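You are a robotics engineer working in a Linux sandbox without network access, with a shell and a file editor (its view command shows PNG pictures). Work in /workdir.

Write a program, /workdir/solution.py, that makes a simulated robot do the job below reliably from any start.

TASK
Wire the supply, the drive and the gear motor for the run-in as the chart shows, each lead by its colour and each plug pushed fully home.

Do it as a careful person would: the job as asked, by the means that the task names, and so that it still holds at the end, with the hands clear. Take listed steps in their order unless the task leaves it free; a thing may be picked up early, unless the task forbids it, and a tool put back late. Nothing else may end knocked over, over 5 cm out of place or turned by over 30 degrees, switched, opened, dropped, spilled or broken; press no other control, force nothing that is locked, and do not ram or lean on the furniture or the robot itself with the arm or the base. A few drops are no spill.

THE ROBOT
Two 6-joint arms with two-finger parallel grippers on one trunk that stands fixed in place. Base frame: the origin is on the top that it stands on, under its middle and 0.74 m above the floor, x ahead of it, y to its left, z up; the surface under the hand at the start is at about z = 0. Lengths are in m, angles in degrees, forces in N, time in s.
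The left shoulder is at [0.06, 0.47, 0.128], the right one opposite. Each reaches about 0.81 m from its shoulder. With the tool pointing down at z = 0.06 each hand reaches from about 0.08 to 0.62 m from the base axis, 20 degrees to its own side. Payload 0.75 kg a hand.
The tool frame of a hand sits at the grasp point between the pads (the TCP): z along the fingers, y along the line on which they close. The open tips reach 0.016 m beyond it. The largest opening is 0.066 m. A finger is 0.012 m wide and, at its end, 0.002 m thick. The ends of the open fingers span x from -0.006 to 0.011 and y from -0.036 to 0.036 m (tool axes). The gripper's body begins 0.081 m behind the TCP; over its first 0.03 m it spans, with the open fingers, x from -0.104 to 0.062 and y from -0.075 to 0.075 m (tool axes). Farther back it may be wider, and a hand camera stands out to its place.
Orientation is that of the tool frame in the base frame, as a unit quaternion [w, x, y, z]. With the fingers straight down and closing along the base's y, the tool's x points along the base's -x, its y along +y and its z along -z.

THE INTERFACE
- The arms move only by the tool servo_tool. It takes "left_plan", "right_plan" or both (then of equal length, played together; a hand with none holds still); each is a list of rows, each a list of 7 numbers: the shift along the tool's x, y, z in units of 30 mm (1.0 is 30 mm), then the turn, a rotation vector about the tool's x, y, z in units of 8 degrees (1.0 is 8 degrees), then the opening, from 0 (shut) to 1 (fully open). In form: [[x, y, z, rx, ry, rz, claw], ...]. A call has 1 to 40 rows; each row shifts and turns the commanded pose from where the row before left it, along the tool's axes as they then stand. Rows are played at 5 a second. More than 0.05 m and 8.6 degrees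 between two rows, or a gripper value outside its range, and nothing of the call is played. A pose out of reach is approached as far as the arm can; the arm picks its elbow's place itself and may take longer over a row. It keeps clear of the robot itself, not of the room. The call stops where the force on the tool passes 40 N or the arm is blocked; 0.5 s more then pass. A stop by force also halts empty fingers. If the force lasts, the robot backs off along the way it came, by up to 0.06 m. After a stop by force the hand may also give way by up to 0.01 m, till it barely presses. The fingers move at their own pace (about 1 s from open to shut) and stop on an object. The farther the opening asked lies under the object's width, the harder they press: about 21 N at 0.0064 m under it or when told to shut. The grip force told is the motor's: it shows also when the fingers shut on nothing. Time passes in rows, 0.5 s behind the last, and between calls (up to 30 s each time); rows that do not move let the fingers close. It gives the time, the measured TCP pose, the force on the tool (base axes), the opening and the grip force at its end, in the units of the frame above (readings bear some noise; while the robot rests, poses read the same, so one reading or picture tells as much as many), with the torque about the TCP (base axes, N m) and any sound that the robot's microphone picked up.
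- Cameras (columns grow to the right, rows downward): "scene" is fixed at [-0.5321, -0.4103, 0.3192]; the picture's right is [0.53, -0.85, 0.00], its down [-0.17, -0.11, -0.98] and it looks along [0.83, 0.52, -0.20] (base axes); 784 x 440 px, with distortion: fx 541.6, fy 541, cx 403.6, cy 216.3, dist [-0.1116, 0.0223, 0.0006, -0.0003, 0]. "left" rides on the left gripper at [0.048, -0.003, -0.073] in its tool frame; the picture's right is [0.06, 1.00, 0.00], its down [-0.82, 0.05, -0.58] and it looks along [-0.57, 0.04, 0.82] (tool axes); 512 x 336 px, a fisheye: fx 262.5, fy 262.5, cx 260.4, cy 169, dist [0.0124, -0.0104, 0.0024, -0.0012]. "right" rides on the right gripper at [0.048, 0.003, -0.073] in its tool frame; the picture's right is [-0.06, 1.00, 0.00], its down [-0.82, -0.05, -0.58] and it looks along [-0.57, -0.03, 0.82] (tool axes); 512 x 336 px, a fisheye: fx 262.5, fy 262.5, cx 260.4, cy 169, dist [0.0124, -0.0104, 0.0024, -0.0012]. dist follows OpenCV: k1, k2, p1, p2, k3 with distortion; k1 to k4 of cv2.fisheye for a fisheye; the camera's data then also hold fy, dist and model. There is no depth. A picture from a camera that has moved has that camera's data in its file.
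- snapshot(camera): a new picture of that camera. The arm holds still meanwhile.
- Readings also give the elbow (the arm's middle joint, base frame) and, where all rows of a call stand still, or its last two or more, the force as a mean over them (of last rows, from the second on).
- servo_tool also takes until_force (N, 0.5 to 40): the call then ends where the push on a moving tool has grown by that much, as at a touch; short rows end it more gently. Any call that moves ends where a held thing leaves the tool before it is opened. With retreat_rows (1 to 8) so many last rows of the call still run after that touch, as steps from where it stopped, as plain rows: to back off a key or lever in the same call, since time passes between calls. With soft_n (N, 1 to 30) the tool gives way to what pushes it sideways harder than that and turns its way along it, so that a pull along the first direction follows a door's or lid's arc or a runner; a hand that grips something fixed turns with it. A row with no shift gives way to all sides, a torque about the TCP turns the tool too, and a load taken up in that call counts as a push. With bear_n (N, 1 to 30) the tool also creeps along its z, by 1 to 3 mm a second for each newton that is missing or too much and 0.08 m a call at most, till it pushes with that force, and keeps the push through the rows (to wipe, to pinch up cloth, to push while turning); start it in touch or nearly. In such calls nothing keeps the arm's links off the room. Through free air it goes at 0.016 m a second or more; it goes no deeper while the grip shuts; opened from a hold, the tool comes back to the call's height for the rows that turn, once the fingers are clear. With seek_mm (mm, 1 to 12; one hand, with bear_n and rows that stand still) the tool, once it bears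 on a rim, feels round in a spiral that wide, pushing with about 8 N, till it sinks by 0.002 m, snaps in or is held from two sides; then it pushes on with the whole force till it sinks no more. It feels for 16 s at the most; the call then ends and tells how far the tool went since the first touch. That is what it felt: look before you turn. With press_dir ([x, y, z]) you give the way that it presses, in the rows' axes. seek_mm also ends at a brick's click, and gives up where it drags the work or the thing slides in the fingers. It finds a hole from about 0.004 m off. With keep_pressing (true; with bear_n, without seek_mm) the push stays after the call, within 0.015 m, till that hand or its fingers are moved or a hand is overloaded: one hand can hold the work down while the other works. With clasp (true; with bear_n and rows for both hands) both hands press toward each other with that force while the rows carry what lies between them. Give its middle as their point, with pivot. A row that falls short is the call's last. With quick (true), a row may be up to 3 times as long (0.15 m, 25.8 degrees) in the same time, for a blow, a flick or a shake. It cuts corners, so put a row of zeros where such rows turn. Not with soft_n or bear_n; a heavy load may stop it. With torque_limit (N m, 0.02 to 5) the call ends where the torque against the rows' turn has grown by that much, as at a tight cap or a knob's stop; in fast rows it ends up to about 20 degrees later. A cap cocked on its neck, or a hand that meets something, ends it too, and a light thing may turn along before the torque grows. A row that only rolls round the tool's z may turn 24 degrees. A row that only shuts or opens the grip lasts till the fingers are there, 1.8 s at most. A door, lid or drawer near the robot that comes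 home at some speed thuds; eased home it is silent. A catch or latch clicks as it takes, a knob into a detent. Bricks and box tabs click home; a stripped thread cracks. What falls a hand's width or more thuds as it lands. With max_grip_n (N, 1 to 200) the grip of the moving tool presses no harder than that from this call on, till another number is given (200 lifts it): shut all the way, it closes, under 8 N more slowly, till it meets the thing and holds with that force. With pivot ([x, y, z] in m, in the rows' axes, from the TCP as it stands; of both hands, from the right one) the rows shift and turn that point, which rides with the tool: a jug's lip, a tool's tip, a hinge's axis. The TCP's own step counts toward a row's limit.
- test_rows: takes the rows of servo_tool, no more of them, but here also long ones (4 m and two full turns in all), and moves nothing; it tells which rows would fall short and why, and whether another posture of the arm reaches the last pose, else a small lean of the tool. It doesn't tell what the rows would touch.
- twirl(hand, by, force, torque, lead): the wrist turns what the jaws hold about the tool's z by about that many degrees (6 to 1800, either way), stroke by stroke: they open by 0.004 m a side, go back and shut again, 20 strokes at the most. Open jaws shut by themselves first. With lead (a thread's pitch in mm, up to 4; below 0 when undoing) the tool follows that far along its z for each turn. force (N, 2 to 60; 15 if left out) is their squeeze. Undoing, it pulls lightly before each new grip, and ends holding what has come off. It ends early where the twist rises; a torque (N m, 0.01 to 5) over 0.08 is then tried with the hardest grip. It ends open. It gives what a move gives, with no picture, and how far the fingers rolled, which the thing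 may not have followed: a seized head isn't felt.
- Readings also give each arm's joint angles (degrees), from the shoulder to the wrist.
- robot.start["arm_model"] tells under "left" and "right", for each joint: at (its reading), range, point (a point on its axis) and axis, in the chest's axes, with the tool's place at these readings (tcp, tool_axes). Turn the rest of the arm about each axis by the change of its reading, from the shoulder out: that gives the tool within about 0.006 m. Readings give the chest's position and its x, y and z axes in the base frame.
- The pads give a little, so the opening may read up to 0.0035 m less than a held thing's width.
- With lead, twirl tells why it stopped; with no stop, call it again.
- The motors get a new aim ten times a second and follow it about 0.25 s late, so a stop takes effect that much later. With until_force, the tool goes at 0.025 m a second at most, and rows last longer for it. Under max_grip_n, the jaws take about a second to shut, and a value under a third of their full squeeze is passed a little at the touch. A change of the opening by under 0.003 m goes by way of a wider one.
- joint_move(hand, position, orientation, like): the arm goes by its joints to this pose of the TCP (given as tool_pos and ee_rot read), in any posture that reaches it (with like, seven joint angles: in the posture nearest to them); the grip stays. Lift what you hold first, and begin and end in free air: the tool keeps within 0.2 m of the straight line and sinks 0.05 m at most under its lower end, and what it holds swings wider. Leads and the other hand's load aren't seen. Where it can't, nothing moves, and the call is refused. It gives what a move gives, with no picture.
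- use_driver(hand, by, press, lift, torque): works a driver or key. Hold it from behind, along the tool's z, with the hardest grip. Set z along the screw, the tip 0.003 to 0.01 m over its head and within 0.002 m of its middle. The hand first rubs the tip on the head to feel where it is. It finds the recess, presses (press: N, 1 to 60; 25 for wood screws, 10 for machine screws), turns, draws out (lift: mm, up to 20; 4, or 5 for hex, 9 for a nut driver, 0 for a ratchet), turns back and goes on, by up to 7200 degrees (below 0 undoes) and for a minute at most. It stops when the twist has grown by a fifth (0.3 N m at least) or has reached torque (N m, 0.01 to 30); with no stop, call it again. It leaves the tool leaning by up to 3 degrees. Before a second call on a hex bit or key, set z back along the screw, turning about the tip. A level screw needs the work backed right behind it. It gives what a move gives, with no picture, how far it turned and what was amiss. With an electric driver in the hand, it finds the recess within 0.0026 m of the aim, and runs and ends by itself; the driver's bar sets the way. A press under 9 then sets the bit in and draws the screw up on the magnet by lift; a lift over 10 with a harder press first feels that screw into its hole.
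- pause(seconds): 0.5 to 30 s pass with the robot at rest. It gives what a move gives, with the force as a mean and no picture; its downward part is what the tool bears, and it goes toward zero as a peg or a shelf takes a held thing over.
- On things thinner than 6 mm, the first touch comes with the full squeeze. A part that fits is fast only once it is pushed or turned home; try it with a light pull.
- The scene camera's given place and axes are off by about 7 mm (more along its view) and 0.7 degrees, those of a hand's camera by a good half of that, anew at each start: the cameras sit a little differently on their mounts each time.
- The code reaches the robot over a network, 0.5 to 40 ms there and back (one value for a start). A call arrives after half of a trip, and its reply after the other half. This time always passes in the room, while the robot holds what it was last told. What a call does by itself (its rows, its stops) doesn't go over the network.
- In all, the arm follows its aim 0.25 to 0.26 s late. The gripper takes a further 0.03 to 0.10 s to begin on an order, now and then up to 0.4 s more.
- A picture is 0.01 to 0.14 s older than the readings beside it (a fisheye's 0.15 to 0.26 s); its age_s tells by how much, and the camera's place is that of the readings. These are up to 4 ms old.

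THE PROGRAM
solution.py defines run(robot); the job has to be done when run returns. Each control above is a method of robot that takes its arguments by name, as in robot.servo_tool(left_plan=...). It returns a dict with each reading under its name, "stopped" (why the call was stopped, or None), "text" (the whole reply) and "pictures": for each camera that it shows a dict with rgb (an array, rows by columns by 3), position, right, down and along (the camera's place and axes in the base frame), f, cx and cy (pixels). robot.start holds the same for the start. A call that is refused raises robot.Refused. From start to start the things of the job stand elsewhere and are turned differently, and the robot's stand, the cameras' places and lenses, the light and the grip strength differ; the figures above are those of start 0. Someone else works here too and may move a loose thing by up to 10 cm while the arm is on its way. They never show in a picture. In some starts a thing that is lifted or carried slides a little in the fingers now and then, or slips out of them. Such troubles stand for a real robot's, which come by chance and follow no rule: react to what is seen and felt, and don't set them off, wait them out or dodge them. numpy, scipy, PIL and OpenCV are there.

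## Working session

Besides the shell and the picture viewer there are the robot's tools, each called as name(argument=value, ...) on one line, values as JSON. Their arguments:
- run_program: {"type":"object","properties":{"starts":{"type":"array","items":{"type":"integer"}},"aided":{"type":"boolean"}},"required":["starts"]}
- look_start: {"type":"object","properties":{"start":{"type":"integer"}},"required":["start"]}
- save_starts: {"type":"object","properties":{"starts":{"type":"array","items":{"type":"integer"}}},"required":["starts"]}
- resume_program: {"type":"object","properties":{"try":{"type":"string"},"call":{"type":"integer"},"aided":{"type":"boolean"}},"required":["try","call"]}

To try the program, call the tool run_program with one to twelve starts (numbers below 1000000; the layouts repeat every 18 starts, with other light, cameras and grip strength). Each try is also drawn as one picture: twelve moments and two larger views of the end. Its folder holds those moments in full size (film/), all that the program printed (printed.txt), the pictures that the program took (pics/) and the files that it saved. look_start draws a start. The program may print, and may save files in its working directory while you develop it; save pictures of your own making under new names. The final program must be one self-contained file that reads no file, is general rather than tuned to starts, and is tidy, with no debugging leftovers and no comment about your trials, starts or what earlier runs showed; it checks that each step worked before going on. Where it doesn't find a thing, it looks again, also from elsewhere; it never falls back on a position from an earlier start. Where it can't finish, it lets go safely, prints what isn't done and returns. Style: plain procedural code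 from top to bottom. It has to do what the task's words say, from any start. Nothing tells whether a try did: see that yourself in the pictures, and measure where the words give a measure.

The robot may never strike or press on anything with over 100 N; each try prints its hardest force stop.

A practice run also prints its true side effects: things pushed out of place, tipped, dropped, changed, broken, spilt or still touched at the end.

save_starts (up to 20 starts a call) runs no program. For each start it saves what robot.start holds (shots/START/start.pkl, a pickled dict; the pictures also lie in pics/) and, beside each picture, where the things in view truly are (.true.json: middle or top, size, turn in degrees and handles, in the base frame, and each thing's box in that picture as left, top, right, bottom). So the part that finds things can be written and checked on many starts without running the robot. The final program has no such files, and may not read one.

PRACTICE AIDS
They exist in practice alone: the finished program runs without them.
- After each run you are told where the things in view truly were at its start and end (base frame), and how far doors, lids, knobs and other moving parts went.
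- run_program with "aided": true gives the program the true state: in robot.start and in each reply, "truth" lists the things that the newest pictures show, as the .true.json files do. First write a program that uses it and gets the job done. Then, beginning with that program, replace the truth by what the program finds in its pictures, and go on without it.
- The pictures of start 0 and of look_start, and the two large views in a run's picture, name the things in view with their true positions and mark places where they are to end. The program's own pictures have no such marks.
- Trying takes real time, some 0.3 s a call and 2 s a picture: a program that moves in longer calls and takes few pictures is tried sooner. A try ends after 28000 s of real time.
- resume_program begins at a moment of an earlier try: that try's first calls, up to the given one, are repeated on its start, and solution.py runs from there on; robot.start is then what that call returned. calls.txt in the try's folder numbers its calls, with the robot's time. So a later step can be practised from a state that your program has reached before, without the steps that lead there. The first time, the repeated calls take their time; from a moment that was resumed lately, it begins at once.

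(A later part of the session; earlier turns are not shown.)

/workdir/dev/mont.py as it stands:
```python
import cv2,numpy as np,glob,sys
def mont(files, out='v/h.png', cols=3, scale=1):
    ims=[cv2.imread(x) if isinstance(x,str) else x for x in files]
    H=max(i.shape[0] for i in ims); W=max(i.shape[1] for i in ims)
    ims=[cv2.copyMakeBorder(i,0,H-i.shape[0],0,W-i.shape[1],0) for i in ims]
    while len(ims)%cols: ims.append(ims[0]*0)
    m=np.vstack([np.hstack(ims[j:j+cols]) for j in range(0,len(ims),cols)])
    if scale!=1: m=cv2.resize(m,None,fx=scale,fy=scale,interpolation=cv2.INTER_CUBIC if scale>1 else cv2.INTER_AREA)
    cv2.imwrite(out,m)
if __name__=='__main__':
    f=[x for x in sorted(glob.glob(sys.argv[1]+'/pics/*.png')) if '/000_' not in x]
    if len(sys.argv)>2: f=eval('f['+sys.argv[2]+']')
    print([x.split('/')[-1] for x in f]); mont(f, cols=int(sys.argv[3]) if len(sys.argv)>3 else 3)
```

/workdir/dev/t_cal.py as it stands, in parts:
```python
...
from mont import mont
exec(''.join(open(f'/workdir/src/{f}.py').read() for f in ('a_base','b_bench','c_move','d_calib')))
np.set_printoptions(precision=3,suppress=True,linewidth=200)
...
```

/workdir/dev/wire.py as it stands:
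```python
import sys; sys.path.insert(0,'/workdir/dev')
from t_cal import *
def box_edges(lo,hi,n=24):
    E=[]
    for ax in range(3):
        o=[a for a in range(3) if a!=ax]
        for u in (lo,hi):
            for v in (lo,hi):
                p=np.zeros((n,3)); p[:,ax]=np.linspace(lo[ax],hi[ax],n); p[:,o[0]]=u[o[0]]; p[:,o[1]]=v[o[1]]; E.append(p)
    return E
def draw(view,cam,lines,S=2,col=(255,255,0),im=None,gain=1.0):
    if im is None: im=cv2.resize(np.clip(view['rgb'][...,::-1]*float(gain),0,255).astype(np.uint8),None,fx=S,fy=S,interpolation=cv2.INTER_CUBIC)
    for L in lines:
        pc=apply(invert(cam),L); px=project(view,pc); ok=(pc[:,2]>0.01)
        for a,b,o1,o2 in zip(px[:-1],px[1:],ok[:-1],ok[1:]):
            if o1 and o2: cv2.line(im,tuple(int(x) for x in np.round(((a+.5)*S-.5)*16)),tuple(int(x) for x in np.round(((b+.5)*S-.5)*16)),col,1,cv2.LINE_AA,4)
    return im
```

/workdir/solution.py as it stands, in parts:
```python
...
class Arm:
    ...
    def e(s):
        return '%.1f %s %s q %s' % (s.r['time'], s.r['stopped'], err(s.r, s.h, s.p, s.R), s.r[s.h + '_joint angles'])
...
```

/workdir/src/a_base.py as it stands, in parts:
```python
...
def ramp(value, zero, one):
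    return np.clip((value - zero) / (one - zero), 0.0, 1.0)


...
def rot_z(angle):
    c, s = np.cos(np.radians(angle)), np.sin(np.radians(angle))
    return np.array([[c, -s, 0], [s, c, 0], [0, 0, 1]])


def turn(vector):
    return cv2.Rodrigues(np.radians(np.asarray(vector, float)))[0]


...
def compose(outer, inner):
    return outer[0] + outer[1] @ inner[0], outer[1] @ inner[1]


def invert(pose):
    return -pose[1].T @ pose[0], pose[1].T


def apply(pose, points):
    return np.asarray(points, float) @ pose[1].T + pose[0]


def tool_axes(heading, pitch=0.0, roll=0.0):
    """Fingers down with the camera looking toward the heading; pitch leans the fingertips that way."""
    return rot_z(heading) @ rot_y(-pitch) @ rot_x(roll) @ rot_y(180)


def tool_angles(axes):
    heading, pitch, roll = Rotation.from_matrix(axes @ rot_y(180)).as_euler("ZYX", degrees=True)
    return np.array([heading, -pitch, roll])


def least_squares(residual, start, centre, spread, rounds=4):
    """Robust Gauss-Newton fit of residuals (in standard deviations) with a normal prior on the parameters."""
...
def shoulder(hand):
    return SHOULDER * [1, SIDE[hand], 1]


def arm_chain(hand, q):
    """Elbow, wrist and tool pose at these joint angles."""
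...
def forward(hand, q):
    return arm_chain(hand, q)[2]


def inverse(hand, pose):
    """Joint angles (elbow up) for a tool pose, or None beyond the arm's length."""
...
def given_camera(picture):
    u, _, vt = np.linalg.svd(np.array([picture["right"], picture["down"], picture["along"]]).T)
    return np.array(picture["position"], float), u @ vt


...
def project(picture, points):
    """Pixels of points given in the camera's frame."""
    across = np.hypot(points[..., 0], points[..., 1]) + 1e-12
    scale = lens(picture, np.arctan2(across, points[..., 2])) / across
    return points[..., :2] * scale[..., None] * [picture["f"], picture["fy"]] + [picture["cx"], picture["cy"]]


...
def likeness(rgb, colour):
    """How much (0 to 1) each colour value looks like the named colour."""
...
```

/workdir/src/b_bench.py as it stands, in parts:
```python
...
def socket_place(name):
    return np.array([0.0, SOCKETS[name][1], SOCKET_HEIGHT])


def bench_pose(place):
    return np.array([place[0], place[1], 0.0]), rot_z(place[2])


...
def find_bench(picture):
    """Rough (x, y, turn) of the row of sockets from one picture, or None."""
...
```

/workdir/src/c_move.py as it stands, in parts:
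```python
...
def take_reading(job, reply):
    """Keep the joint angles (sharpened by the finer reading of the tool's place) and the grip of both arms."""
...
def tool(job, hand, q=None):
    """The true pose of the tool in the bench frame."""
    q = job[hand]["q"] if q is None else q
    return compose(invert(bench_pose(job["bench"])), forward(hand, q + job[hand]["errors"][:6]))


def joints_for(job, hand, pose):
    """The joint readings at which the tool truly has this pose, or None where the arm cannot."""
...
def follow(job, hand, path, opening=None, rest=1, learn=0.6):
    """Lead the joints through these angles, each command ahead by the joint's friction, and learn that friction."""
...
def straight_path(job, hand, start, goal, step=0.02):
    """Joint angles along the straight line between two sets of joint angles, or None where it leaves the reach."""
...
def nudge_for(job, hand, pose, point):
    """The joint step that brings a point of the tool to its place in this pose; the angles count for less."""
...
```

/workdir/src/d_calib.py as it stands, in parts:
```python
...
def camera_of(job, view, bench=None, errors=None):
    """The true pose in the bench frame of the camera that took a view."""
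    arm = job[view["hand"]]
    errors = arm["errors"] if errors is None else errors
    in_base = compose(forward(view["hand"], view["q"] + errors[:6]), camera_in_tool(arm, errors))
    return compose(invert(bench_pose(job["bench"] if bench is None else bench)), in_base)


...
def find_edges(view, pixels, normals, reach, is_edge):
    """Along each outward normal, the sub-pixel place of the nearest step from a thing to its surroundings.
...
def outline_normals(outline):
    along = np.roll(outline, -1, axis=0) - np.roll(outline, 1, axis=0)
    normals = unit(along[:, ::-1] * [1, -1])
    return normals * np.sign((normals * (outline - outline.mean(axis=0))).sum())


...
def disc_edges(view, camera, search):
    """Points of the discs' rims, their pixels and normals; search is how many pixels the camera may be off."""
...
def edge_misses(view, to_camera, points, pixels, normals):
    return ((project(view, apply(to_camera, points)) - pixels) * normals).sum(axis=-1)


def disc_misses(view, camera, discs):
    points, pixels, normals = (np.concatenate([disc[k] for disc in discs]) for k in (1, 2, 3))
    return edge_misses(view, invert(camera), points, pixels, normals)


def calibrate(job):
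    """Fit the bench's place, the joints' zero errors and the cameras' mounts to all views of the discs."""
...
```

```bash
cd /workdir; cat > src/e_plug.py <<'E'


# ---------------------------------------------------------------- measuring a plug

def plug_parts(colour):
    """Surface points of a plug's body and strain relief; x runs toward the pin from the front of the body."""
    length, half_width, half_height, bevel, thick, thin = PLUG_SHAPES[colour]
    angles = (np.arange(32) + 0.5) * 2 * np.pi / 32
    ring = np.c_[0 * angles, np.cos(angles), np.sin(angles)]
    corner = bevel if colour == "green" else half_height
    core = np.sign(ring) * [0, half_width - corner, half_height - corner]
    stations = [(0, bevel), (0.3 * bevel, 0.3 * bevel), (bevel, 0), (length / 2, 0)]
    body = [core + ring * (corner - inset) - [x, 0, 0] for back, inset in stations for x in (back, length - back)]
    relief = [ring * thick - [length, 0, 0], ring * thin - [length + RELIEF_LENGTH, 0, 0]]
    return np.concatenate(body), np.concatenate(relief)


def plug_outline(view, colour, seen):
    """Points on the outline of a plug at this pose in the camera's frame, with their pixels and outward normals."""
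    parts = plug_parts(colour)
    hulls = []
    for part in parts:
        corners = project(view, apply(seen, part)).astype(np.float32)
        order = cv2.convexHull(corners, returnPoints=False).ravel()
        hulls.append((part[np.r_[order, order[0]]], corners[np.r_[order, order[0]]]))
    outline = []
    for (points, corners), (_, other) in zip(hulls, hulls[::-1]):
        run = np.r_[0, np.cumsum(np.linalg.norm(np.diff(corners, axis=0), axis=1))]
        marks = np.arange(0, run[-1], max(2.0, run[-1] / 80))
        points = np.stack([np.interp(marks, run, column) for column in points.T], axis=-1)
        pixels = project(view, apply(seen, points))
        free = np.array([cv2.pointPolygonTest(other, tuple(pixel.tolist()), True) < -2.5 for pixel in pixels])
        free &= points[:, 0] > 0.001 - PLUG_SHAPES[colour][0] - RELIEF_LENGTH
        outline.append((points[free], pixels[free], outline_normals(pixels)[free]))
    return [np.concatenate(pair) for pair in zip(*outline)]


def dark_likeness(rgb):
    """Black plastic: dark, and not the blue of the bench in shadow."""
    r, g, b = np.moveaxis(np.asarray(rgb, np.float32), -1, 0)
    spread = (np.maximum(np.maximum(r, g), b) - np.minimum(np.minimum(r, g), b)) / (np.maximum(r, b) + 12)
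    return ramp(g, 95, 70) * ramp(spread, 0.3, 0.18)


def lead_likeness(rgb, colour):
    return dark_likeness(rgb) if colour == "black" else likeness(rgb, colour)


def plug_edges(view, colour, seen, reach):
    def is_edge(inner, outer):
        if colour == "black":
            return lead_likeness(inner, colour) * ramp(outer.max(axis=-1) - inner.max(axis=-1), 8, 20)
        return lead_likeness(inner, colour) * (1 - lead_likeness(outer, colour))

    points, pixels, normals = plug_outline(view, colour, seen)
    pixels, rating = find_edges(view, pixels, normals, reach, is_edge)
    good = rating > 0.4
    return points[good], pixels[good], normals[good], len(good)


def shifted(pose, x):
    """A plug's pose, shifted along and turned about its own axes at the middle of its body."""
    middle = np.array([-0.014, 0.0, 0.0])
    return compose(pose, (x[:3] + middle - turn(x[3:]) @ middle, turn(x[3:])))


def fit_plug(view, colour, camera, pose, spread, reaches=(7, 4, 3)):
    """Fit a plug's outline, starting at a pose known within the spread; also gives the share of the outline found."""
    x, to_camera, share = np.zeros(6), invert(camera), 0.0
    for reach in reaches:
        points, pixels, normals, count = plug_edges(view, colour, compose(to_camera, shifted(pose, x)), reach)
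        if len(points) < 10:
            return pose, 0.0

        def residual(x):
            return edge_misses(view, compose(to_camera, shifted(pose, x)), points, pixels, normals) / EDGE_NOISE

        x = least_squares(residual, x, np.zeros(6), np.array(spread), rounds=3)
        share = np.sum(abs(residual(x)) < 3) / count
    return shifted(pose, x), share


RELIEF_LENGTH = 0.012
PLUG_SHAPES = {"red": (0.028, 0.0075, 0.0075, 0.0012, 0.0042, 0.003), "black": (0.028, 0.0075, 0.0075, 0.0012, 0.0042, 0.003),
               "orange": (0.028, 0.0075, 0.0075, 0.0012, 0.0042, 0.003), "green": (0.028, 0.008, 0.006, 0.0012, 0.0042, 0.003)}
E
sed -i "s/('a_base','b_bench','c_move','d_calib')/('a_base','b_bench','c_move','d_calib','e_plug')/" dev/t_cal.py
cat > dev/t_plug.py <<'E'
import sys,json; sys.path.insert(0,'/workdir/dev')
from wire import *
import t_cal
TOT={'red':0.054,'black':0.054,'orange':0.050,'green':0.053}
def wob(job,v):
    if not v['discs']: return camera_of(job,v)
    f=lambda w: disc_misses(v,camera_of(job,dict(v,q=v['q']+w)),v['discs'])/EDGE_NOISE
    return camera_of(job,dict(v,q=v['q']+least_squares(f,np.zeros(6),np.zeros(6),np.full(6,JOINT_WOBBLE))))
obs={c:[] for c in COLOURS}
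for st in (0,1,2):
    job=pickle.load(open(f'dev/job5_{st}.pkl','rb')); tb=invert(bench_pose(job['bench']))
    for k,v in enumerate(job['views']):
        cam=wob(job,v)
        for t in v['truth'] or []:
            if 'plug' in t['name']:
                col=t['name'].split()[0]
                c=apply(tb,t['centre']); c[2]=0.0075; pc=apply(invert(cam),c); px=project(v,pc)
                if 50<px[0]<460 and 25<px[1]<120 and np.linalg.norm(pc)<0.22 and t['tilt']==90:
                    best=None
                    for flip in (90,-90):
                        R=rot_z(t['yaw']+flip-job['bench'][2]); p=c+R[:,0]*(0.04-TOT[col]/2)
                        pose,sh=fit_plug(v,col,cam,(p,R),[.003,.003,.0005,1,1,5])
                        if best is None or sh>best[1]: best=(pose,sh,p)
                    if best[1]>0.7: obs[col].append((st,k,v,cam,best[0],best[1],best[2]))
if __name__=='__main__':
  ims=[]
  for col,L in obs.items():
    print(col,len(L),np.round([o[5] for o in L],2))
    sh0=np.array(PLUG_SHAPES[col])
    for it in range(3):
        # shape fit: alternate by finite differences on total cost
        Js=[];rs=[]
        for i,(st,k,v,cam,pose,_,p0) in enumerate(L):
            pose0=(np.r_[pose[0][:2],0.0075],rot_z(np.degrees(np.arctan2(pose[1][1,0],pose[1][0,0]))))
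            pose,_=fit_plug(v,col,cam,pose0,[.003,.003,.0003,0.3,0.3,5],(3,3)); L[i]=(st,k,v,cam,pose,_,p0)
            seen=compose(invert(cam),pose); pts,px,nr,n=plug_edges(v,col,seen,3)
            def dist(shape,x):
                t_cal.PLUG_SHAPES[col]=tuple(shape); s=compose(invert(cam),shifted(pose,x))
                H=[cv2.convexHull((project(v,apply(s,p))*100).astype(np.float32)) for p in plug_parts(col)]
                return np.array([max(cv2.pointPolygonTest(h,tuple((q*100).tolist()),True) for h in H)/100 for q in px])
            r=dist(sh0,np.zeros(6)); Jx=np.array([(dist(sh0,d)-r)*10 for d in np.diag([.003,.003,.0003,0.3,0.3,5])*0.1]).T
            Jsh=np.array([(dist(sh0+d,np.zeros(6))-r)/0.05 for d in np.eye(6)*5e-5]).T
            t_cal.PLUG_SHAPES[col]=tuple(sh0)
            w=1/np.sqrt(1+(r/0.8)**2); r=r*w; Jx*=w[:,None]; Jsh*=w[:,None]
            C=np.linalg.inv(Jx@Jx.T+0.16*np.eye(len(r))); Js.append(Jsh.T@C@Jsh); rs.append(Jsh.T@C@r)
        A=sum(Js);b=sum(rs)
        if col!='green':
            M=np.delete(np.eye(6),2,1); M[2,1]=1; d=M@np.linalg.solve(M.T@A@M+np.eye(5),M.T@b)
        else: d=np.linalg.solve(A+np.eye(6),b)
        sh0=sh0-d*1e-3; t_cal.PLUG_SHAPES[col]=tuple(sh0); print(sh0*1000)
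    print('front offset',np.mean([(o[4][0]-o[6])@o[4][1][:,0] for o in L])*1000)
    E=[]
    for st,k,v,cam,pose,_,p0 in L:
        p2,sh=fit_plug(v,col,cam,pose,[.005,.005,.005,0.3,10,5],(3,3)); E.append((apply(p2,[-0.014,0,0])[2]*1000-7.5,np.degrees(np.arcsin(p2[1][2,0]))))
    print('free z,pitch',np.mean(E,0),np.std(E,0))
    L.sort(key=lambda o:np.linalg.norm(o[3][0]-o[4][0]))
    for st,k,v,cam,pose,_,p0 in L[:4]:
        seen=compose(invert(cam),pose); c=project(v,apply(seen,[-0.014,0,0])); w=int(262*0.04/np.linalg.norm(seen[0])); S=500/(2*w)
        o=c-[w,0.7*w]; im=cv2.warpAffine(v['rgb'][...,::-1].copy(),np.array([[S,0,-o[0]*S],[0,S,-o[1]*S]]),(500,350),flags=cv2.INTER_CUBIC)
        for p in plug_outline(v,col,seen)[1]: cv2.circle(im,tuple(np.round((p-o)*S).astype(int).tolist()),1,(255,255,0),-1)
        for p in plug_edges(v,col,seen,3)[1]: cv2.circle(im,tuple(np.round((p-o)*S).astype(int).tolist()),1,(0,255,255),-1)
        for x in (0.0095,0.012,0.014): cv2.circle(im,tuple(np.round((project(v,apply(seen,[x,0,0]))-o)*S).astype(int).tolist()),2,(255,0,255),-1)
        ims.append(im)
  mont(ims,cols=4)
E
time python3 dev/t_plug.py
```

```text
red 21 [0.94 0.94 0.94 0.93 0.95 0.96 0.9  0.86 0.95 0.88 0.95 0.92 0.97 0.96 0.93 0.96 0.88 0.93 0.94 0.97 0.77]
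[29.215  7.746  7.746  1.282  4.345  2.563]
[29.673  7.836  7.836  1.148  4.333  2.343]
[29.852  7.883  7.883  1.124  4.395  2.199]
front offset 0.5783139208529094
free z,pitch [ 1.126 -1.716] [2.073 1.826]
black 28 [0.95 0.96 0.93 0.94 1.   0.95 0.92 0.94 0.95 0.94 0.97 0.93 0.93 0.95 0.95 0.93 0.92 0.96 0.96 0.92 0.94 0.94 0.94 0.8  0.94 0.9  0.95 0.81]
[29.729  7.942  7.942  1.756  4.744  2.898]
[30.335  8.034  8.034  1.832  4.733  2.802]
[30.579  8.058  8.058  1.864  4.772  2.717]
front offset 0.7475140565473138
free z,pitch [ 0.409 -0.209] [1.084 1.687]
orange 34 [0.92 1.   0.95 0.82 0.95 0.95 0.95 0.94 0.97 0.95 0.87 0.94 0.96 0.88 0.93 0.89 0.95 0.84 0.84 0.89 0.88 0.95 0.94 0.95 0.96 0.92 0.96 0.97 0.92 0.95 0.9  0.95 0.9  0.97]
[28.837  7.718  7.718  1.209  4.45   2.438]
[29.311  7.776  7.776  1.086  4.475  2.185]
[29.491  7.804  7.804  1.     4.503  2.062]
front offset 1.3104011709896226
free z,pitch [ 0.807 -1.589] [2.358 2.779]
green 5 [0.76 0.87 0.87 0.94 0.75]
[28.78   7.794  7.184  1.509  4.095  2.589]
[29.237  7.74   7.594  1.637  4.131  2.249]
[29.376  7.68   7.913  1.739  4.038  2.057]
front offset 2.247093642024154
free z,pitch [-0.368 -0.903] [5.156 5.155]
real	0m21.304s
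user	0m20.973s
sys	0m0.665s
```

View /workdir/v/h.png

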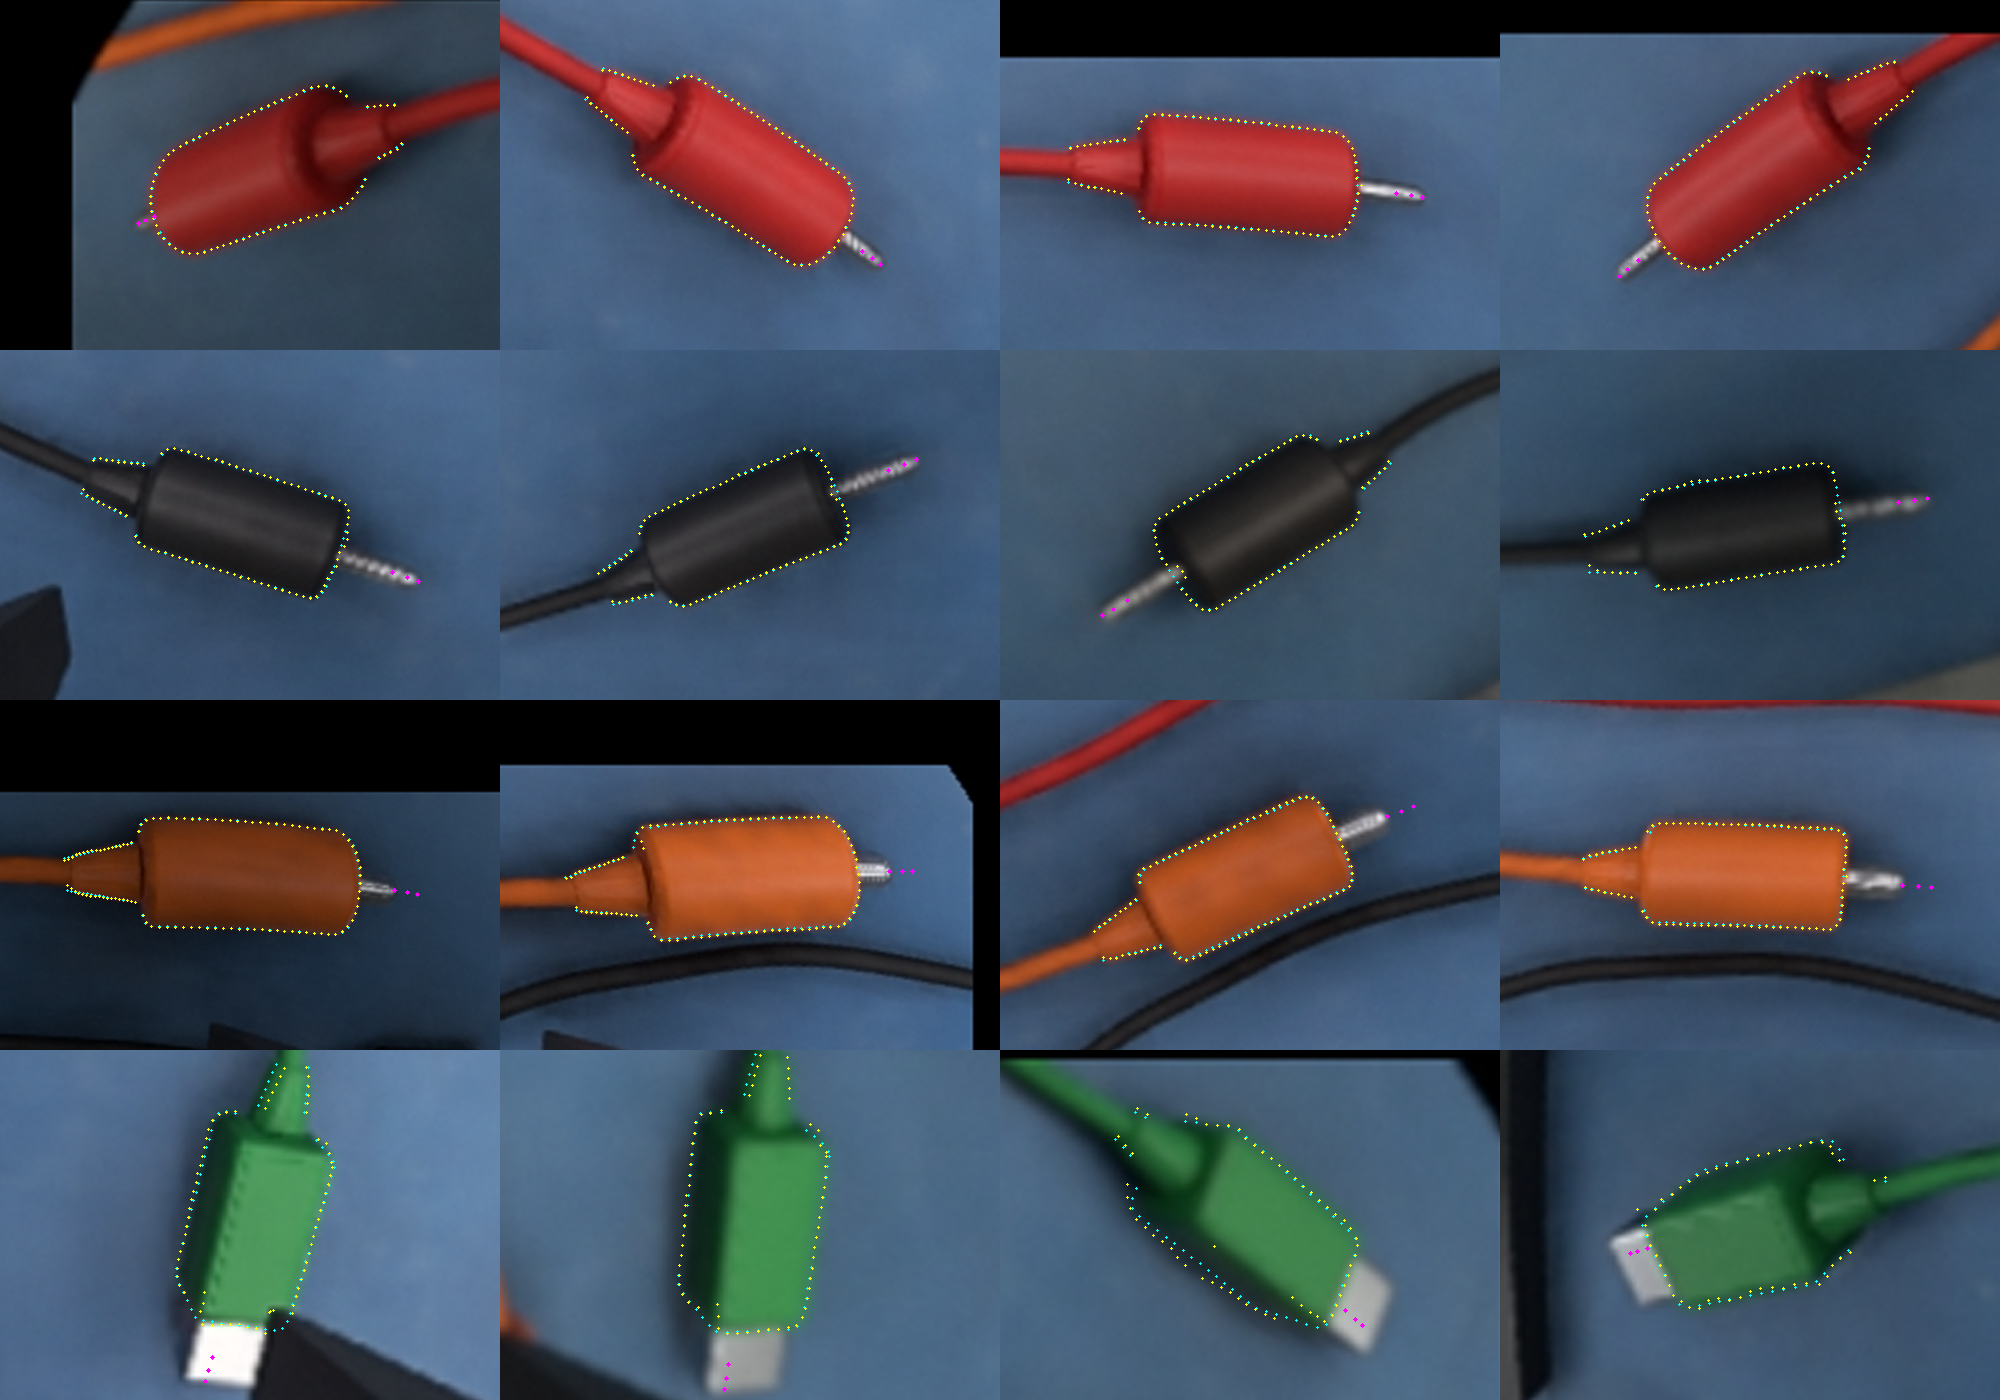

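```bash
cd /workdir; cat > src/f_route.py <<'E'


# ---------------------------------------------------------------- keeping clear

def hand_balls(opening):
    """Balls (middle in the tool's frame, radius) that cover the fingers, the gripper and the wrist."""
    finger = np.array([[-0.004, 0.001, 0.014, 0.002], [0.004, 0.001, 0.014, 0.002], [0.001, 0.005, 0.002, 0.007],
                       [0.002, 0.01, -0.014, 0.012], [0.004, 0.016, -0.033, 0.018], [0.005, 0.019, -0.055, 0.022]])
    finger[:, 1] += opening / 2
    body = [[0, y, -0.1, 0.025] for y in (-0.055, -0.02, 0.02, 0.055)]
    body += [[x, 0, -0.11, 0.032] for x in (-0.08, -0.045, 0.04)] + [[0.048, 0, -0.085, 0.024]]
    return np.vstack([finger, finger * [1, -1, 1, 1], body, [[0, 0, -0.145, 0.04], [0, 0, -HAND_LENGTH, 0.04]]])


def arm_balls(job, hand, q, opening):
    """The balls of the hand and, last, eight along the arm, in the base frame."""
    elbow, wrist, pose = arm_chain(hand, q + job[hand]["errors"][:6])
    balls = hand_balls(opening)
    links = np.vstack([np.linspace(wrist, elbow, 6)[1:], np.linspace(elbow, shoulder(hand), 5)[1:4]])
    return np.vstack([apply(pose, balls[:, :3]), links]), np.r_[balls[:, 3], [0.033] * 8]


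def box_distance(points, boxes):
    beyond = np.maximum(boxes[:, 0] - points[..., None, :], points[..., None, :] - boxes[:, 1])
    return (np.linalg.norm(np.maximum(beyond, 0), axis=-1) + np.minimum(beyond.max(axis=-1), 0)).min(axis=-1)


def stand_distance(points):
    """Distance of points in the base frame from the robot's post and the feet of its arms."""
    off = np.linalg.norm(points[..., None, :2] - STAND[:, :2], axis=-1) - STAND[:, 2]
    above = points[..., 2:] - STAND[:, 3]
    drums = np.hypot(np.maximum(off, 0), np.maximum(above, 0)) + np.minimum(np.maximum(off, above), 0)
    pole = np.hypot(points[..., 0] + POST_LEAN * points[..., 2], points[..., 1]) - 0.022
    return np.minimum(drums.min(axis=-1), pole)


def clearance(job, hand, q, opening):
    """The least gap between an arm and all that stands up from the bench."""
    points, radii = arm_balls(job, hand, q, opening)
    other = HANDS[hand == "left"]
    others, other_radii = arm_balls(job, other, job[other]["q"], FULL_OPENING)
    placed = apply(invert(bench_pose(job["bench"])), points)
    plugs = [socket_place(name) + [[-0.045, -0.008, -0.008], [0, 0.008, 0.008]] for name in job["plugged"]]
    chart = np.max([(placed - [0.1, 0, 0]) @ [-0.87, 0, 0.5], placed[:, 2] - 0.29, abs(placed[:, 1]) - 0.33], axis=0)
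    return min((np.minimum(box_distance(placed, np.array(list(BOXES) + plugs)), chart) - radii).min(),
               (stand_distance(points[:-8]) - radii[:-8]).min(),
               (np.linalg.norm(points[:, None] - others, axis=-1) - radii[:, None] - other_radii).min() - 0.02)


def feasible(job, hand, pose, opening, margin):
    """Joint angles for a pose that is in reach and clear by the margin, else None."""
    q = joints_for(job, hand, pose)
    return q if q is not None and clearance(job, hand, q, opening) >= margin else None


def ways_round(job, hand, start, goal):
    """Lists of joint angles to pass between two postures: straight, then ever higher and wider."""
    yield []
    ends = [tool(job, hand, q) for q in (start, goal)]
    for height in (0.11, 0.17, 0.24, 0.33):
        lifted = [(np.r_[place[:2], max(place[2], height)], axes) for place, axes in ends]
        drawn = [(np.r_[np.clip(place[0], -0.13, -0.1), place[1:]], axes) for place, axes in lifted]
        for poses in (lifted[:1], lifted[1:], lifted, drawn, [lifted[0], *drawn, lifted[1]]):
            stops = [joints_for(job, hand, pose) for pose in poses]
            if all(q is not None for q in stops):
                yield stops
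    for height in (0.2, 0.33):
        raised = [raised_posture(hand, q, height) for q in (start, goal)]
        yield raised
        yield [raised[0], np.r_[raised[0][:5], raised[1][5]], raised[1]]


def raised_posture(hand, q, height):
    """Fingers straight down at this height, with the same swing of the arm and roll of the wrist."""
    out = np.clip(np.hypot(*(arm_chain(hand, q)[1] - shoulder(hand))[:2]), 0.2, 0.4)
    plain = inverse(hand, (np.r_[shoulder(hand)[:2] + [out, 0], height], tool_axes(0)))
    return np.r_[q[0], plain[1:5], q[5]]


def route(job, hand, start, goal, opening, margin):
    """A clear path of joint angles from one posture to another, or None."""
    needed = min(margin, *(clearance(job, hand, q, opening) - 0.002 for q in (start, goal)))
    lowest = min(tool(job, hand, q)[0][2] for q in (start, goal)) - 0.005
    for stops in ways_round(job, hand, start, goal):
        path = []
        for a, b in zip([start] + stops, stops + [goal]):
            leg = straight_path(job, hand, a, b)
            path += leg or list(np.linspace(a, b, int(abs(b - a).max() / 3) + 2)[1:])
        if all(clearance(job, hand, q, opening) >= needed and tool(job, hand, q)[0][2] > min(lowest, 0.1) for q in path):
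            return path
    return None


def take_over(job, hand, rise=0.01):
    """Give the arm a known command just above where it stands."""
    place, axes = forward(hand, job[hand]["q"])
    aim = inverse(hand, (place + [0, 0, rise], axes))
    aim = job[hand]["q"] if aim is None else aim
    place, axes = forward(hand, aim)
    quaternion = np.roll(Rotation.from_matrix(axes).as_quat(), 1)
    try:
        take_reading(job, job["robot"].joint_move(hand=hand, position=place.tolist(), orientation=quaternion.tolist()))
    except job["robot"].Refused:
        aim = job[hand]["q"]
    job[hand].update(aim=aim.copy(), unsure=False)


def go(job, hand, goal, opening=None, margin=0.015):
    """Travel to these joint angles through free air; True if the arm got there."""
    arm = job[hand]
    for _ in range(2):
        if arm["unsure"]:
            take_over(job, hand)
        path = route(job, hand, arm["q"], goal, max(arm["opening"], opening or 0), margin)
        if path is None:
            return False
        if follow(job, hand, path, opening, rest=2):
            return True
    return False


def settle(job, hand, pose, point, tolerance, tries=5):
    """Nudge the joints till a point of the tool is within the tolerance of its place in this pose; gives the miss."""
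    for done in range(tries + 1):
        miss = np.linalg.norm(apply(pose, point) - apply(tool(job, hand), point))
        if miss < tolerance or done == tries:
            return miss
        if not follow(job, hand, [job[hand]["q"] + nudge_for(job, hand, pose, point)]):
            return np.inf


def park(job, hand):
    goal = raised_posture(hand, np.zeros(6), 0.32)
    return abs(job[hand]["q"] - goal).max() < 3 or go(job, hand, goal)


def nearest_posture(job, hand, place, heading, pitch, opening, margin):
    """Joint angles at or near a wished pose that are in reach and clear, or None."""
    options = itertools.product((0, 0.03, -0.03, 0.06), (0, 0.04, -0.04, 0.08, -0.08), (0, 0.03, 0.06), (0, -15, 15, -30),
                                (0, 15, -15, 30, -30), (0, 25, -25))
    for *shift, lean, roll, swing in sorted(options, key=lambda x: np.linalg.norm(np.divide(x, [.03, .04, .03, 12, 15, 20]))):
        q = feasible(job, hand, (np.add(place, shift), tool_axes(heading + swing, pitch + lean, roll)), opening, margin)
        if q is not None:
            return q
    return None


BOXES = np.array([[[0, 0.164, 0], [0.12, 0.334, 0.11]], [[0, -0.115, 0], [0.07, 0.115, 0.1]],
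                  [[0, -0.305, 0], [0.05, -0.175, 0.097]], [[0.05, -0.41, 0], [0.18, -0.26, 0.14]],
                  [[0.047, -0.362, 0], [0.12, -0.288, 0.255]]])
STAND = np.array([[0, 0, 0.053, 0.04], [-0.005, 0, 0.04, 0.085], [0.06, 0.47, 0.11, 0.022], [0.06, -0.47, 0.11, 0.022],
                  [0.06, 0.47, 0.065, 0.17], [0.06, -0.47, 0.065, 0.17]])
POST_LEAN = 0.27
E
cat > src/g_start.py <<'E'


# ---------------------------------------------------------------- getting ready

def new_job(robot):
    job = {"robot": robot, "views": [], "plugged": [], "bench": None}
    for hand in HANDS:
        job[hand] = {"errors": np.zeros(12), "lag": np.zeros((2, 6)), "claw": 1.0, "tips": None, "unsure": True}
    take_reading(job, robot.start)
    for hand in HANDS:
        job[hand]["mount"] = compose(invert(forward(hand, job[hand]["q"])), given_camera(robot.start["pictures"][hand]))
    return job


def own_side(job, hand):
    """1 where the arm stands at the left end of the row of sockets, -1 at the right end."""
    return np.sign(apply(invert(bench_pose(job["bench"])), shoulder(hand))[1])


def learn_arm(job, hand):
    """Look at the sockets from several sides, to learn how the arm and its camera truly stand."""
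    side, views = own_side(job, hand), []
    for x, y, z, heading, pitch in CALIBRATION_POSES:
        known = sum(len(view["discs"]) for view in views) >= 6
        margin = 0.02 if known else 0.045
        goal = nearest_posture(job, hand, (x, side * y, z), side * heading, pitch, FULL_OPENING, margin)
        if goal is None or not go(job, hand, goal, FULL_OPENING, margin):
            continue
        view = look(job, hand)
        view["discs"] = disc_edges(view, camera_of(job, view), 16 if known else 45)
        views.append(view)
        job["views"].append(view)
        calibrate(job)
    for view in views:
        view["discs"] = disc_edges(view, camera_of(job, view), 6)
    calibrate(job)
    return sum(len(view["discs"]) for view in views) >= 8


CALIBRATION_POSES = ((-0.1, 0.17, 0.19, 0, 0), (-0.1, 0.03, 0.15, 0, 8), (-0.09, 0.12, 0.1, -50, 5), (-0.06, 0.04, 0.075, 0, 15),
                     (-0.1, 0.12, 0.1, 50, 5), (-0.075, 0.24, 0.08, 0, 22), (-0.14, 0.25, 0.2, 0, -15), (-0.12, 0.08, 0.2, 0, -20))
E
cat > dev/hook.py <<'E'


# ---- dev only
import pickle, time, traceback
np.set_printoptions(precision=4, suppress=True, linewidth=200)
LOG = []
LAST = {}
class Proxy:
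    def __init__(s, robot):
        s.r = robot; s.start = robot.start; s.Refused = robot.Refused; s.n = 0
    def __getattr__(s, name):
        f = getattr(s.r, name)
        def call(**kw):
            s.n += 1
            r = f(**kw)
            if r.get('truth'): LAST['truth'] = r['truth']
            if 'time' in r: LAST['time'] = r['time']
            if name != 'snapshot':
                LAST['reply'] = r
                LOG.append(('call', s.n, name, kw, {k: v for k, v in r.items() if k not in ('pictures', 'truth')}))
                odd = [k for k in r if 'reach' in k or 'sound' in k or 'hear' in k]
                if r.get('stopped') or odd: print('   !! call', s.n, r.get('stopped'), [(k, r[k]) for k in odd])
            LAST['n'] = s.n
            return r
        return call
_look = look
def state(job):
    return {'bench': job['bench'].copy(), 'rough bench': job['rough bench'], 'plugged': list(job['plugged']), 'views': [],
            **{h: {k: (v.copy() if isinstance(v, np.ndarray) else v) for k, v in job[h].items() if k != 'tips'} for h in HANDS}}
def look(job, hand):
    LAST['truth'] = None
    v = _look(job, hand)
    v['n'] = LAST['n']
    LOG.append(('view', LAST['n'], v, state(job), LAST['truth']))
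    LAST['job'] = job
    return v
def dump():
    out = [(e[0], e[1], {k: x for k, x in e[2].items() if k != 'image'}, *e[3:]) if e[0] == 'view' else e for e in LOG]
    if 'job' in LAST: out.append(('end', LAST['n'], state(LAST['job'])))
    pickle.dump(out, open('log.pkl', 'wb'))
_run = run
def run(robot):
    t = time.process_time()
    try:
        _run(Proxy(robot))
    except Exception:
        print(traceback.format_exc()[-1500:])
    finally:
        dump(); print('cpu %.0f s, robot time %s, calls %s' % (time.process_time() - t, LAST.get('time'), LAST.get('n')))
E
cat > dev/build.sh <<'E'
#!/bin/bash
# usage: build.sh [experiment.py]   (dev build with logging hook)
cd /workdir; cat src/*.py $1 dev/hook.py > solution.py; python3 -c "import ast;ast.parse(open('solution.py').read())" && wc -l solution.py
E
chmod +x dev/build.sh
cat > dev/x1.py <<'E'

def run(robot):
    job = new_job(robot)
    job["bench"] = job["rough bench"] = find_bench(robot.start["pictures"]["scene"])
    for hand in HANDS: take_over(job, hand, max(0.01, 0.32 - forward(hand, job[hand]["q"])[0][2]))
    print([park(job, hand) for hand in HANDS])
    for hand in HANDS:
        ok = learn_arm(job, hand)
        print(hand, ok, park(job, hand), [len(v["discs"]) for v in job["views"] if v["hand"] == hand], (job[hand]["errors"] * np.r_[[1]*6, [1000]*3, 1, 1, 1]).round(1))
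    print(job["bench"])
E
dev/build.sh dev/x1.py
cat > dev/fake.py <<'E'
# kinematic dry run without the simulator: checks routes only
import sys,pickle,time,glob
exec(''.join(open(f).read() for f in sorted(glob.glob('/workdir/src/*.py'))))
np.set_printoptions(precision=3,suppress=True,linewidth=200)
class R: pass
for s in range(18):
    r=R(); r.start=pickle.load(open(f'/workdir/shots/{s}/start.pkl','rb')); job=new_job(r); job['bench']=find_bench(r.start['pictures']['scene']); t=time.time(); out=[]
    for h in HANDS:
        p,a=forward(h,job[h]['q']); job[h]['q']=inverse(h,(np.r_[p[:2],max(0.32,p[2]+.01)],a))
    def mv(h,g,m=0.015):
        p=None if g is None else route(job,h,job[h]['q'],g,0.066,m)
        out.append('nogoal' if g is None else None if p is None else len(p))
        if p: job[h]['q']=g
    for h in HANDS: mv(h,raised_posture(h,np.zeros(6),0.32))
    for h in HANDS:
        for k,(x,y,z,hd,p) in enumerate(CALIBRATION_POSES):
            m=0.045 if k<2 else 0.02; sd=own_side(job,h); g=nearest_posture(job,h,(x,sd*y,z),sd*hd,p,0.066,m); mv(h,g,m)
            if s==11 and g is not None: print(h,tool(job,h,g)[0],tool_angles(tool(job,h,g)[1]),g)
        mv(h,raised_posture(h,np.zeros(6),0.32))
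    print(s,out,round(time.time()-t,1))
E
python3 dev/fake.py
```

```text
853 solution.py
0 [19, 16, 19, 8, 8, 8, 8, 8, 7, 9, 23, 24, 8, 8, 8, 8, 8, 7, 9, 22] 1.2Traceback (most recent call last):
  File "/workdir/dev/fake.py", line 14, in <module>
    for h in HANDS: mv(h,raised_posture(h,np.zeros(6),0.32))
                    ~~^^^^^^^^^^^^^^^^^^^^^^^^^^^^^^^^^^^^^^
  File "/workdir/dev/fake.py", line 11, in mv
    p=None if g is None else route(job,h,job[h]['q'],g,0.066,m)
                             ~~~~~^^^^^^^^^^^^^^^^^^^^^^^^^^^^^
  File "<string>", line 682, in route
  File "<string>", line 682, in <genexpr>
  File "<string>", line 639, in clearance
  File "<string>", line 617, in arm_balls
TypeError: unsupported operand type(s) for +: 'NoneType' and 'float'
```

```bash
cd /workdir; sed -i '/p,a=forward(h,job\[h\]/c\        pass' dev/fake.py; sed -i 's/take_over(job, hand, max.*/take_over(job, hand)/' dev/x1.py; python3 dev/fake.py
```

```text
0 [19, 33, 19, 8, 8, 8, 8, 8, 7, 9, 23, 24, 8, 8, 8, 8, 8, 7, 9, 22] 0.9
1 [23, 10, 20, 8, 8, 8, 8, 8, 7, 9, 24, 15, 8, 8, 8, 8, 8, 7, 9, 20] 0.9
2 [8, 10, 20, 8, 8, 8, 8, 8, 7, 9, 25, 15, 8, 8, 8, 8, 8, 7, 9, 19] 0.8
3 [23, 15, 21, 8, 8, 8, 8, 8, 7, 9, 25, 22, 8, 8, 8, 8, 8, 7, 9, 20] 0.8
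4 [23, 12, 19, 8, 8, 8, 8, 8, 7, 9, 24, 17, 8, 8, 8, 8, 8, 7, 9, 21] 0.7
5 [3, 13, 21, 8, 8, 8, 8, 8, 7, 9, 25, 16, 8, 8, 8, 8, 8, 7, 9, 20] 1.0
6 [18, 34, 18, 8, 8, 8, 8, 8, 7, 9, 22, 18, 8, 8, 8, 8, 8, 7, 9, 22] 1.1
7 [8, 11, 20, 8, 8, 8, 8, 8, 7, 9, 24, 16, 8, 8, 8, 8, 8, 7, 9, 20] 1.1
8 [3, 10, 21, 8, 8, 8, 8, 8, 7, 9, 26, 22, 8, 8, 8, 8, 8, 7, 9, 19] 1.1
9 [23, 28, 21, 8, 8, 8, 8, 8, 7, 9, 25, 22, 8, 8, 8, 8, 8, 7, 9, 20] 1.3
10 [23, 13, 20, 8, 8, 8, 8, 8, 7, 9, 25, 16, 8, 8, 8, 8, 8, 7, 9, 20] 1.0
left [-0.1  -0.21  0.22] [  0. -15.  15.] [  26.173   18.954   68.387    7.33    72.847 -156.735]
left [-0.09 -0.16  0.1 ] [50.  5. 15.] [  31.436   29.137   74.138    7.869   62.749 -100.637]
left [-0.06  -0.12   0.105] [25. 15. 30.] [  29.208   27.459   80.949   33.848   58.35  -136.503]
left [-0.07 -0.16  0.1 ] [-50. -10.  15.] [ 28.614  32.812  68.319  18.155  75.856 153.306]
left [-0.075 -0.24   0.08 ] [-0.  7. -0.] [  25.918   33.439   69.527    3.076   83.345 -154.59 ]
left [-0.14 -0.25  0.2 ] [  0. -15.  -0.] [  25.439   28.229   56.274   -6.451   81.947 -154.399]
left [-0.12 -0.12  0.2 ] [  0. -35.  15.] [  38.38    22.134   72.742  -10.84    48.695 -141.87 ]
right [-0.1   0.21  0.19] [  0.  -0. -15.] [  25.341   31.436   52.828   13.531   89.22  -154.088]
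right [-0.07  0.11  0.18] [  0. -22. -30.] [  36.519   19.248   80.599   16.717   46.583 -157.332]
right [-0.09  0.16  0.1 ] [-50.   5. -15.] [ 33.041  30.988  71.011   7.363  63.811 -98.747]
right [-0.06   0.08   0.105] [-25.  15. -30.] [  34.791   33.444   70.738   31.29    59.043 -128.587]
right [-0.1   0.16  0.1 ] [ 50. -10.   0.] [ 33.852  36.376  60.816   2.894  73.216 163.232]
right [-0.075  0.24   0.08 ] [ 0. 22.  0.] [  25.169   47.364   46.889    9.516  105.628 -153.889]
right [-0.14  0.25  0.2 ] [  0. -15.   0.] [  27.135   30.244   52.918   -6.82    83.47  -152.901]
right [-0.09  0.12  0.2 ] [ -0. -20. -15.] [  38.81    26.995   60.53    -0.325   67.663 -143.809]
11 [22, 19, 37, 'nogoal', 8, 5, 99, None, 103, 7, 39, 26, 6, 9, 5, 100, 63, 7, 7, 26] 8.1
12 [8, 10, 21, 8, 8, 8, 8, 8, 7, 9, 25, 15, 8, 8, 8, 8, 8, 7, 9, 19] 0.9
13 [22, 14, 20, 8, 8, 8, 8, 8, 7, 9, 24, 23, 8, 8, 8, 8, 8, 7, 9, 20] 1.4
14 [18, 34, 18, 8, 8, 8, 8, 8, 7, 9, 22, 18, 8, 8, 8, 8, 8, 7, 9, 22] 1.3
15 [24, 10, 21, 8, 8, 8, 8, 8, 7, 9, 25, 15, 8, 8, 8, 8, 8, 7, 9, 19] 1.2
16 [23, 11, 21, 8, 8, 8, 8, 8, 7, 9, 25, 15, 8, 8, 8, 8, 8, 7, 9, 19] 1.0
17 [16, 32, 18, 8, 8, 8, 8, 8, 7, 9, 23, 17, 8, 8, 8, 8, 8, 7, 9, 21] 1.2
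```

```bash
cd /workdir; dev/build.sh dev/x1.py
```

```text
853 solution.py
```

run_program(starts=[0,3,5], aided=true)

```text
start 0: the program ran to its end; ended at 88 s after 38 calls; force stops 0; side effects: none; picture: runs/009_start0/film.png
truly, at the start (base frame, m): red lead middle [0.143, 0.141, 0.003]; red plug middle [0.181, 0.318, 0.008], turned -11.0 degrees; red plug middle [0.112, -0.037, 0.008], turned 176.0 degrees; black lead middle [0.174, 0.03, 0.003]; black plug middle [0.19, 0.207, 0.008], turned -12.0 degrees; black plug middle [0.183, -0.149, 0.008], turned -175.0 degrees; orange lead middle [0.082, -0.028, 0.007]; orange plug middle [0.082, 0.145, 0.008], turned -176.0 degrees; orange plug middle [0.027, -0.196, 0.008], turned 172.0 degrees; green lead middle [0.073, -0.065, 0.003]; green plug middle [0.046, 0.112, 0.008], turned 8.0 degrees; green plug middle [0.097, -0.241, 0.008], turned -178.0 degrees; wiring chart middle [0.516, -0.015, 0.142], turned -109.0 degrees
truly, at the end (base frame, m): red lead middle [0.143, 0.141, 0.003]; red plug middle [0.181, 0.318, 0.008], turned -11.0 degrees; red plug middle [0.112, -0.037, 0.008], turned 176.0 degrees; black lead middle [0.174, 0.03, 0.003]; black plug middle [0.19, 0.207, 0.008], turned -12.0 degrees; black plug middle [0.183, -0.149, 0.008], turned -175.0 degrees; orange lead middle [0.082, -0.028, 0.007]; orange plug middle [0.082, 0.145, 0.008], turned -176.0 degrees; orange plug middle [0.027, -0.196, 0.008], turned 172.0 degrees; green lead middle [0.073, -0.065, 0.003]; green plug middle [0.046, 0.112, 0.008], turned 8.0 degrees; green plug middle [0.097, -0.241, 0.008], turned -178.0 degrees
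[True, True]
left True True [3, 8, 6, 3, 6, 4, 4, 4] [ 0.4  0.9 -1.5  1.2  1.4 -1.4  3.6  3.2 -8.4  0.3  0.1  0.1]
right True True [4, 6, 6, 4, 4, 4, 2, 4] [-0.4 -0.6  0.4  4.  -0.3  1.7  3.2  4.7 -2.1  0.4  0.4  0.2]
[ 0.2275 -0.0088  0.3412]
cpu 18 s, robot time 88.3, calls 38

start 3: the program ran to its end; ended at 86 s after 38 calls; force stops 0; side effects: none; picture: runs/009_start3/film.png
truly, at the start (base frame, m): red lead middle [0.125, 0.109, 0.003]; red plug middle [0.134, 0.289, 0.008], turned -3.0 degrees; red plug middle [0.116, -0.071, 0.008], turned 177.0 degrees; black lead middle [0.175, 0.018, 0.003]; black plug middle [0.175, 0.198, 0.008], turned 0.0 degrees; black plug middle [0.178, -0.161, 0.008], turned 175.0 degrees; orange lead middle [0.156, -0.173, 0.004]; orange plug middle [0.212, -0.007, 0.008], turned -24.0 degrees; orange plug middle [0.126, -0.348, 0.008], turned 170.0 degrees; green lead middle [0.057, -0.086, 0.003]; green plug middle [0.057, 0.094, 0.008], turned 0.0 degrees; green plug middle [0.057, -0.265, 0.008], turned -180.0 degrees; wiring chart middle [0.529, -0.017, 0.142], turned -92.0 degrees
truly, at the end (base frame, m): red lead middle [0.125, 0.109, 0.003]; red plug middle [0.134, 0.289, 0.008], turned -3.0 degrees; red plug middle [0.116, -0.071, 0.008], turned 177.0 degrees; black lead middle [0.175, 0.018, 0.003]; black plug middle [0.175, 0.198, 0.008], turned 0.0 degrees; black plug middle [0.178, -0.161, 0.008], turned 175.0 degrees; orange lead middle [0.156, -0.173, 0.004]; orange plug middle [0.212, -0.007, 0.008], turned -24.0 degrees; orange plug middle [0.126, -0.348, 0.008], turned 170.0 degrees; green lead middle [0.057, -0.086, 0.003]; green plug middle [0.057, 0.094, 0.008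], turned 0.0 degrees; green plug middle [0.057, -0.265, 0.008], turned -180.0 degrees
[True, True]
left True True [4, 3, 5, 3, 4, 3, 4, 5] [-0.1 -0.2  0.   2.   0.2 -0.5 -5.5  0.2  1.8  0.2 -0.1 -0.1]
right True True [5, 6, 6, 4, 4, 3, 2, 3] [ 0.1  0.1 -0.  -1.9  3.   5.4  2.9  1.3 -3.2  0.1  0.2  0.2]
[ 0.2278 -0.0624 -0.801 ]
cpu 17 s, robot time 86.2, calls 38

start 5: the program ran to its end; ended at 79 s after 38 calls; force stops 0; side effects: none; picture: runs/009_start5/film.png
truly, at the start (base frame, m): red lead middle [0.144, 0.083, 0.004]; red plug middle [0.14, 0.257, 0.008], turned -7.0 degrees; red plug middle [0.101, -0.078, 0.008], turned 148.0 degrees; black lead middle [0.188, -0.071, 0.003]; black plug middle [0.183, 0.108, 0.008], turned 2.0 degrees; black plug middle [0.194, -0.251, 0.008], turned -178.0 degrees; orange lead middle [0.147, -0.022, 0.007]; orange plug middle [0.209, 0.134, 0.011], turned -39.0 degrees; orange plug middle [0.133, -0.197, 0.008], turned 179.0 degrees; green lead middle [0.052, -0.025, 0.003]; green plug middle [0.042, 0.154, 0.008], turned 3.0 degrees; green plug middle [0.062, -0.205, 0.008], turned -177.0 degrees; wiring chart middle [0.44, -0.035, 0.142], turned -104.0 degrees
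truly, at the end (base frame, m): red lead middle [0.144, 0.083, 0.004]; red plug middle [0.14, 0.257, 0.008], turned -7.0 degrees; red plug middle [0.101, -0.078, 0.008], turned 148.0 degrees; black lead middle [0.188, -0.071, 0.003]; black plug middle [0.183, 0.108, 0.008], turned 2.0 degrees; black plug middle [0.194, -0.251, 0.008], turned -178.0 degrees; orange lead middle [0.147, -0.022, 0.007]; orange plug middle [0.209, 0.134, 0.011], turned -39.0 degrees; orange plug middle [0.133, -0.197, 0.008], turned 179.0 degrees; green lead middle [0.052, -0.025, 0.003]; green plug middle [0.042, 0.154, 0.008], turned 3.0 degrees; green plug middle [0.062, -0.205, 0.008], turned -177.0 degrees
[True, True]
left True True [4, 7, 5, 5, 5, 4, 4, 4] [ 0.3  0.5 -0.4 -1.6  0.3  0.2  1.   3.6  1.5 -0.5 -0.2 -0.2]
right True True [3, 5, 6, 3, 4, 3, 2, 4] [-0.8 -0.5  0.1  3.8 -0.2 -1.7  0.5 -0.4 -3.6 -0.   0.3  0.2]
[ 0.2332 -0.0563  0.1911]
cpu 17 s, robot time 79.4, calls 38
```

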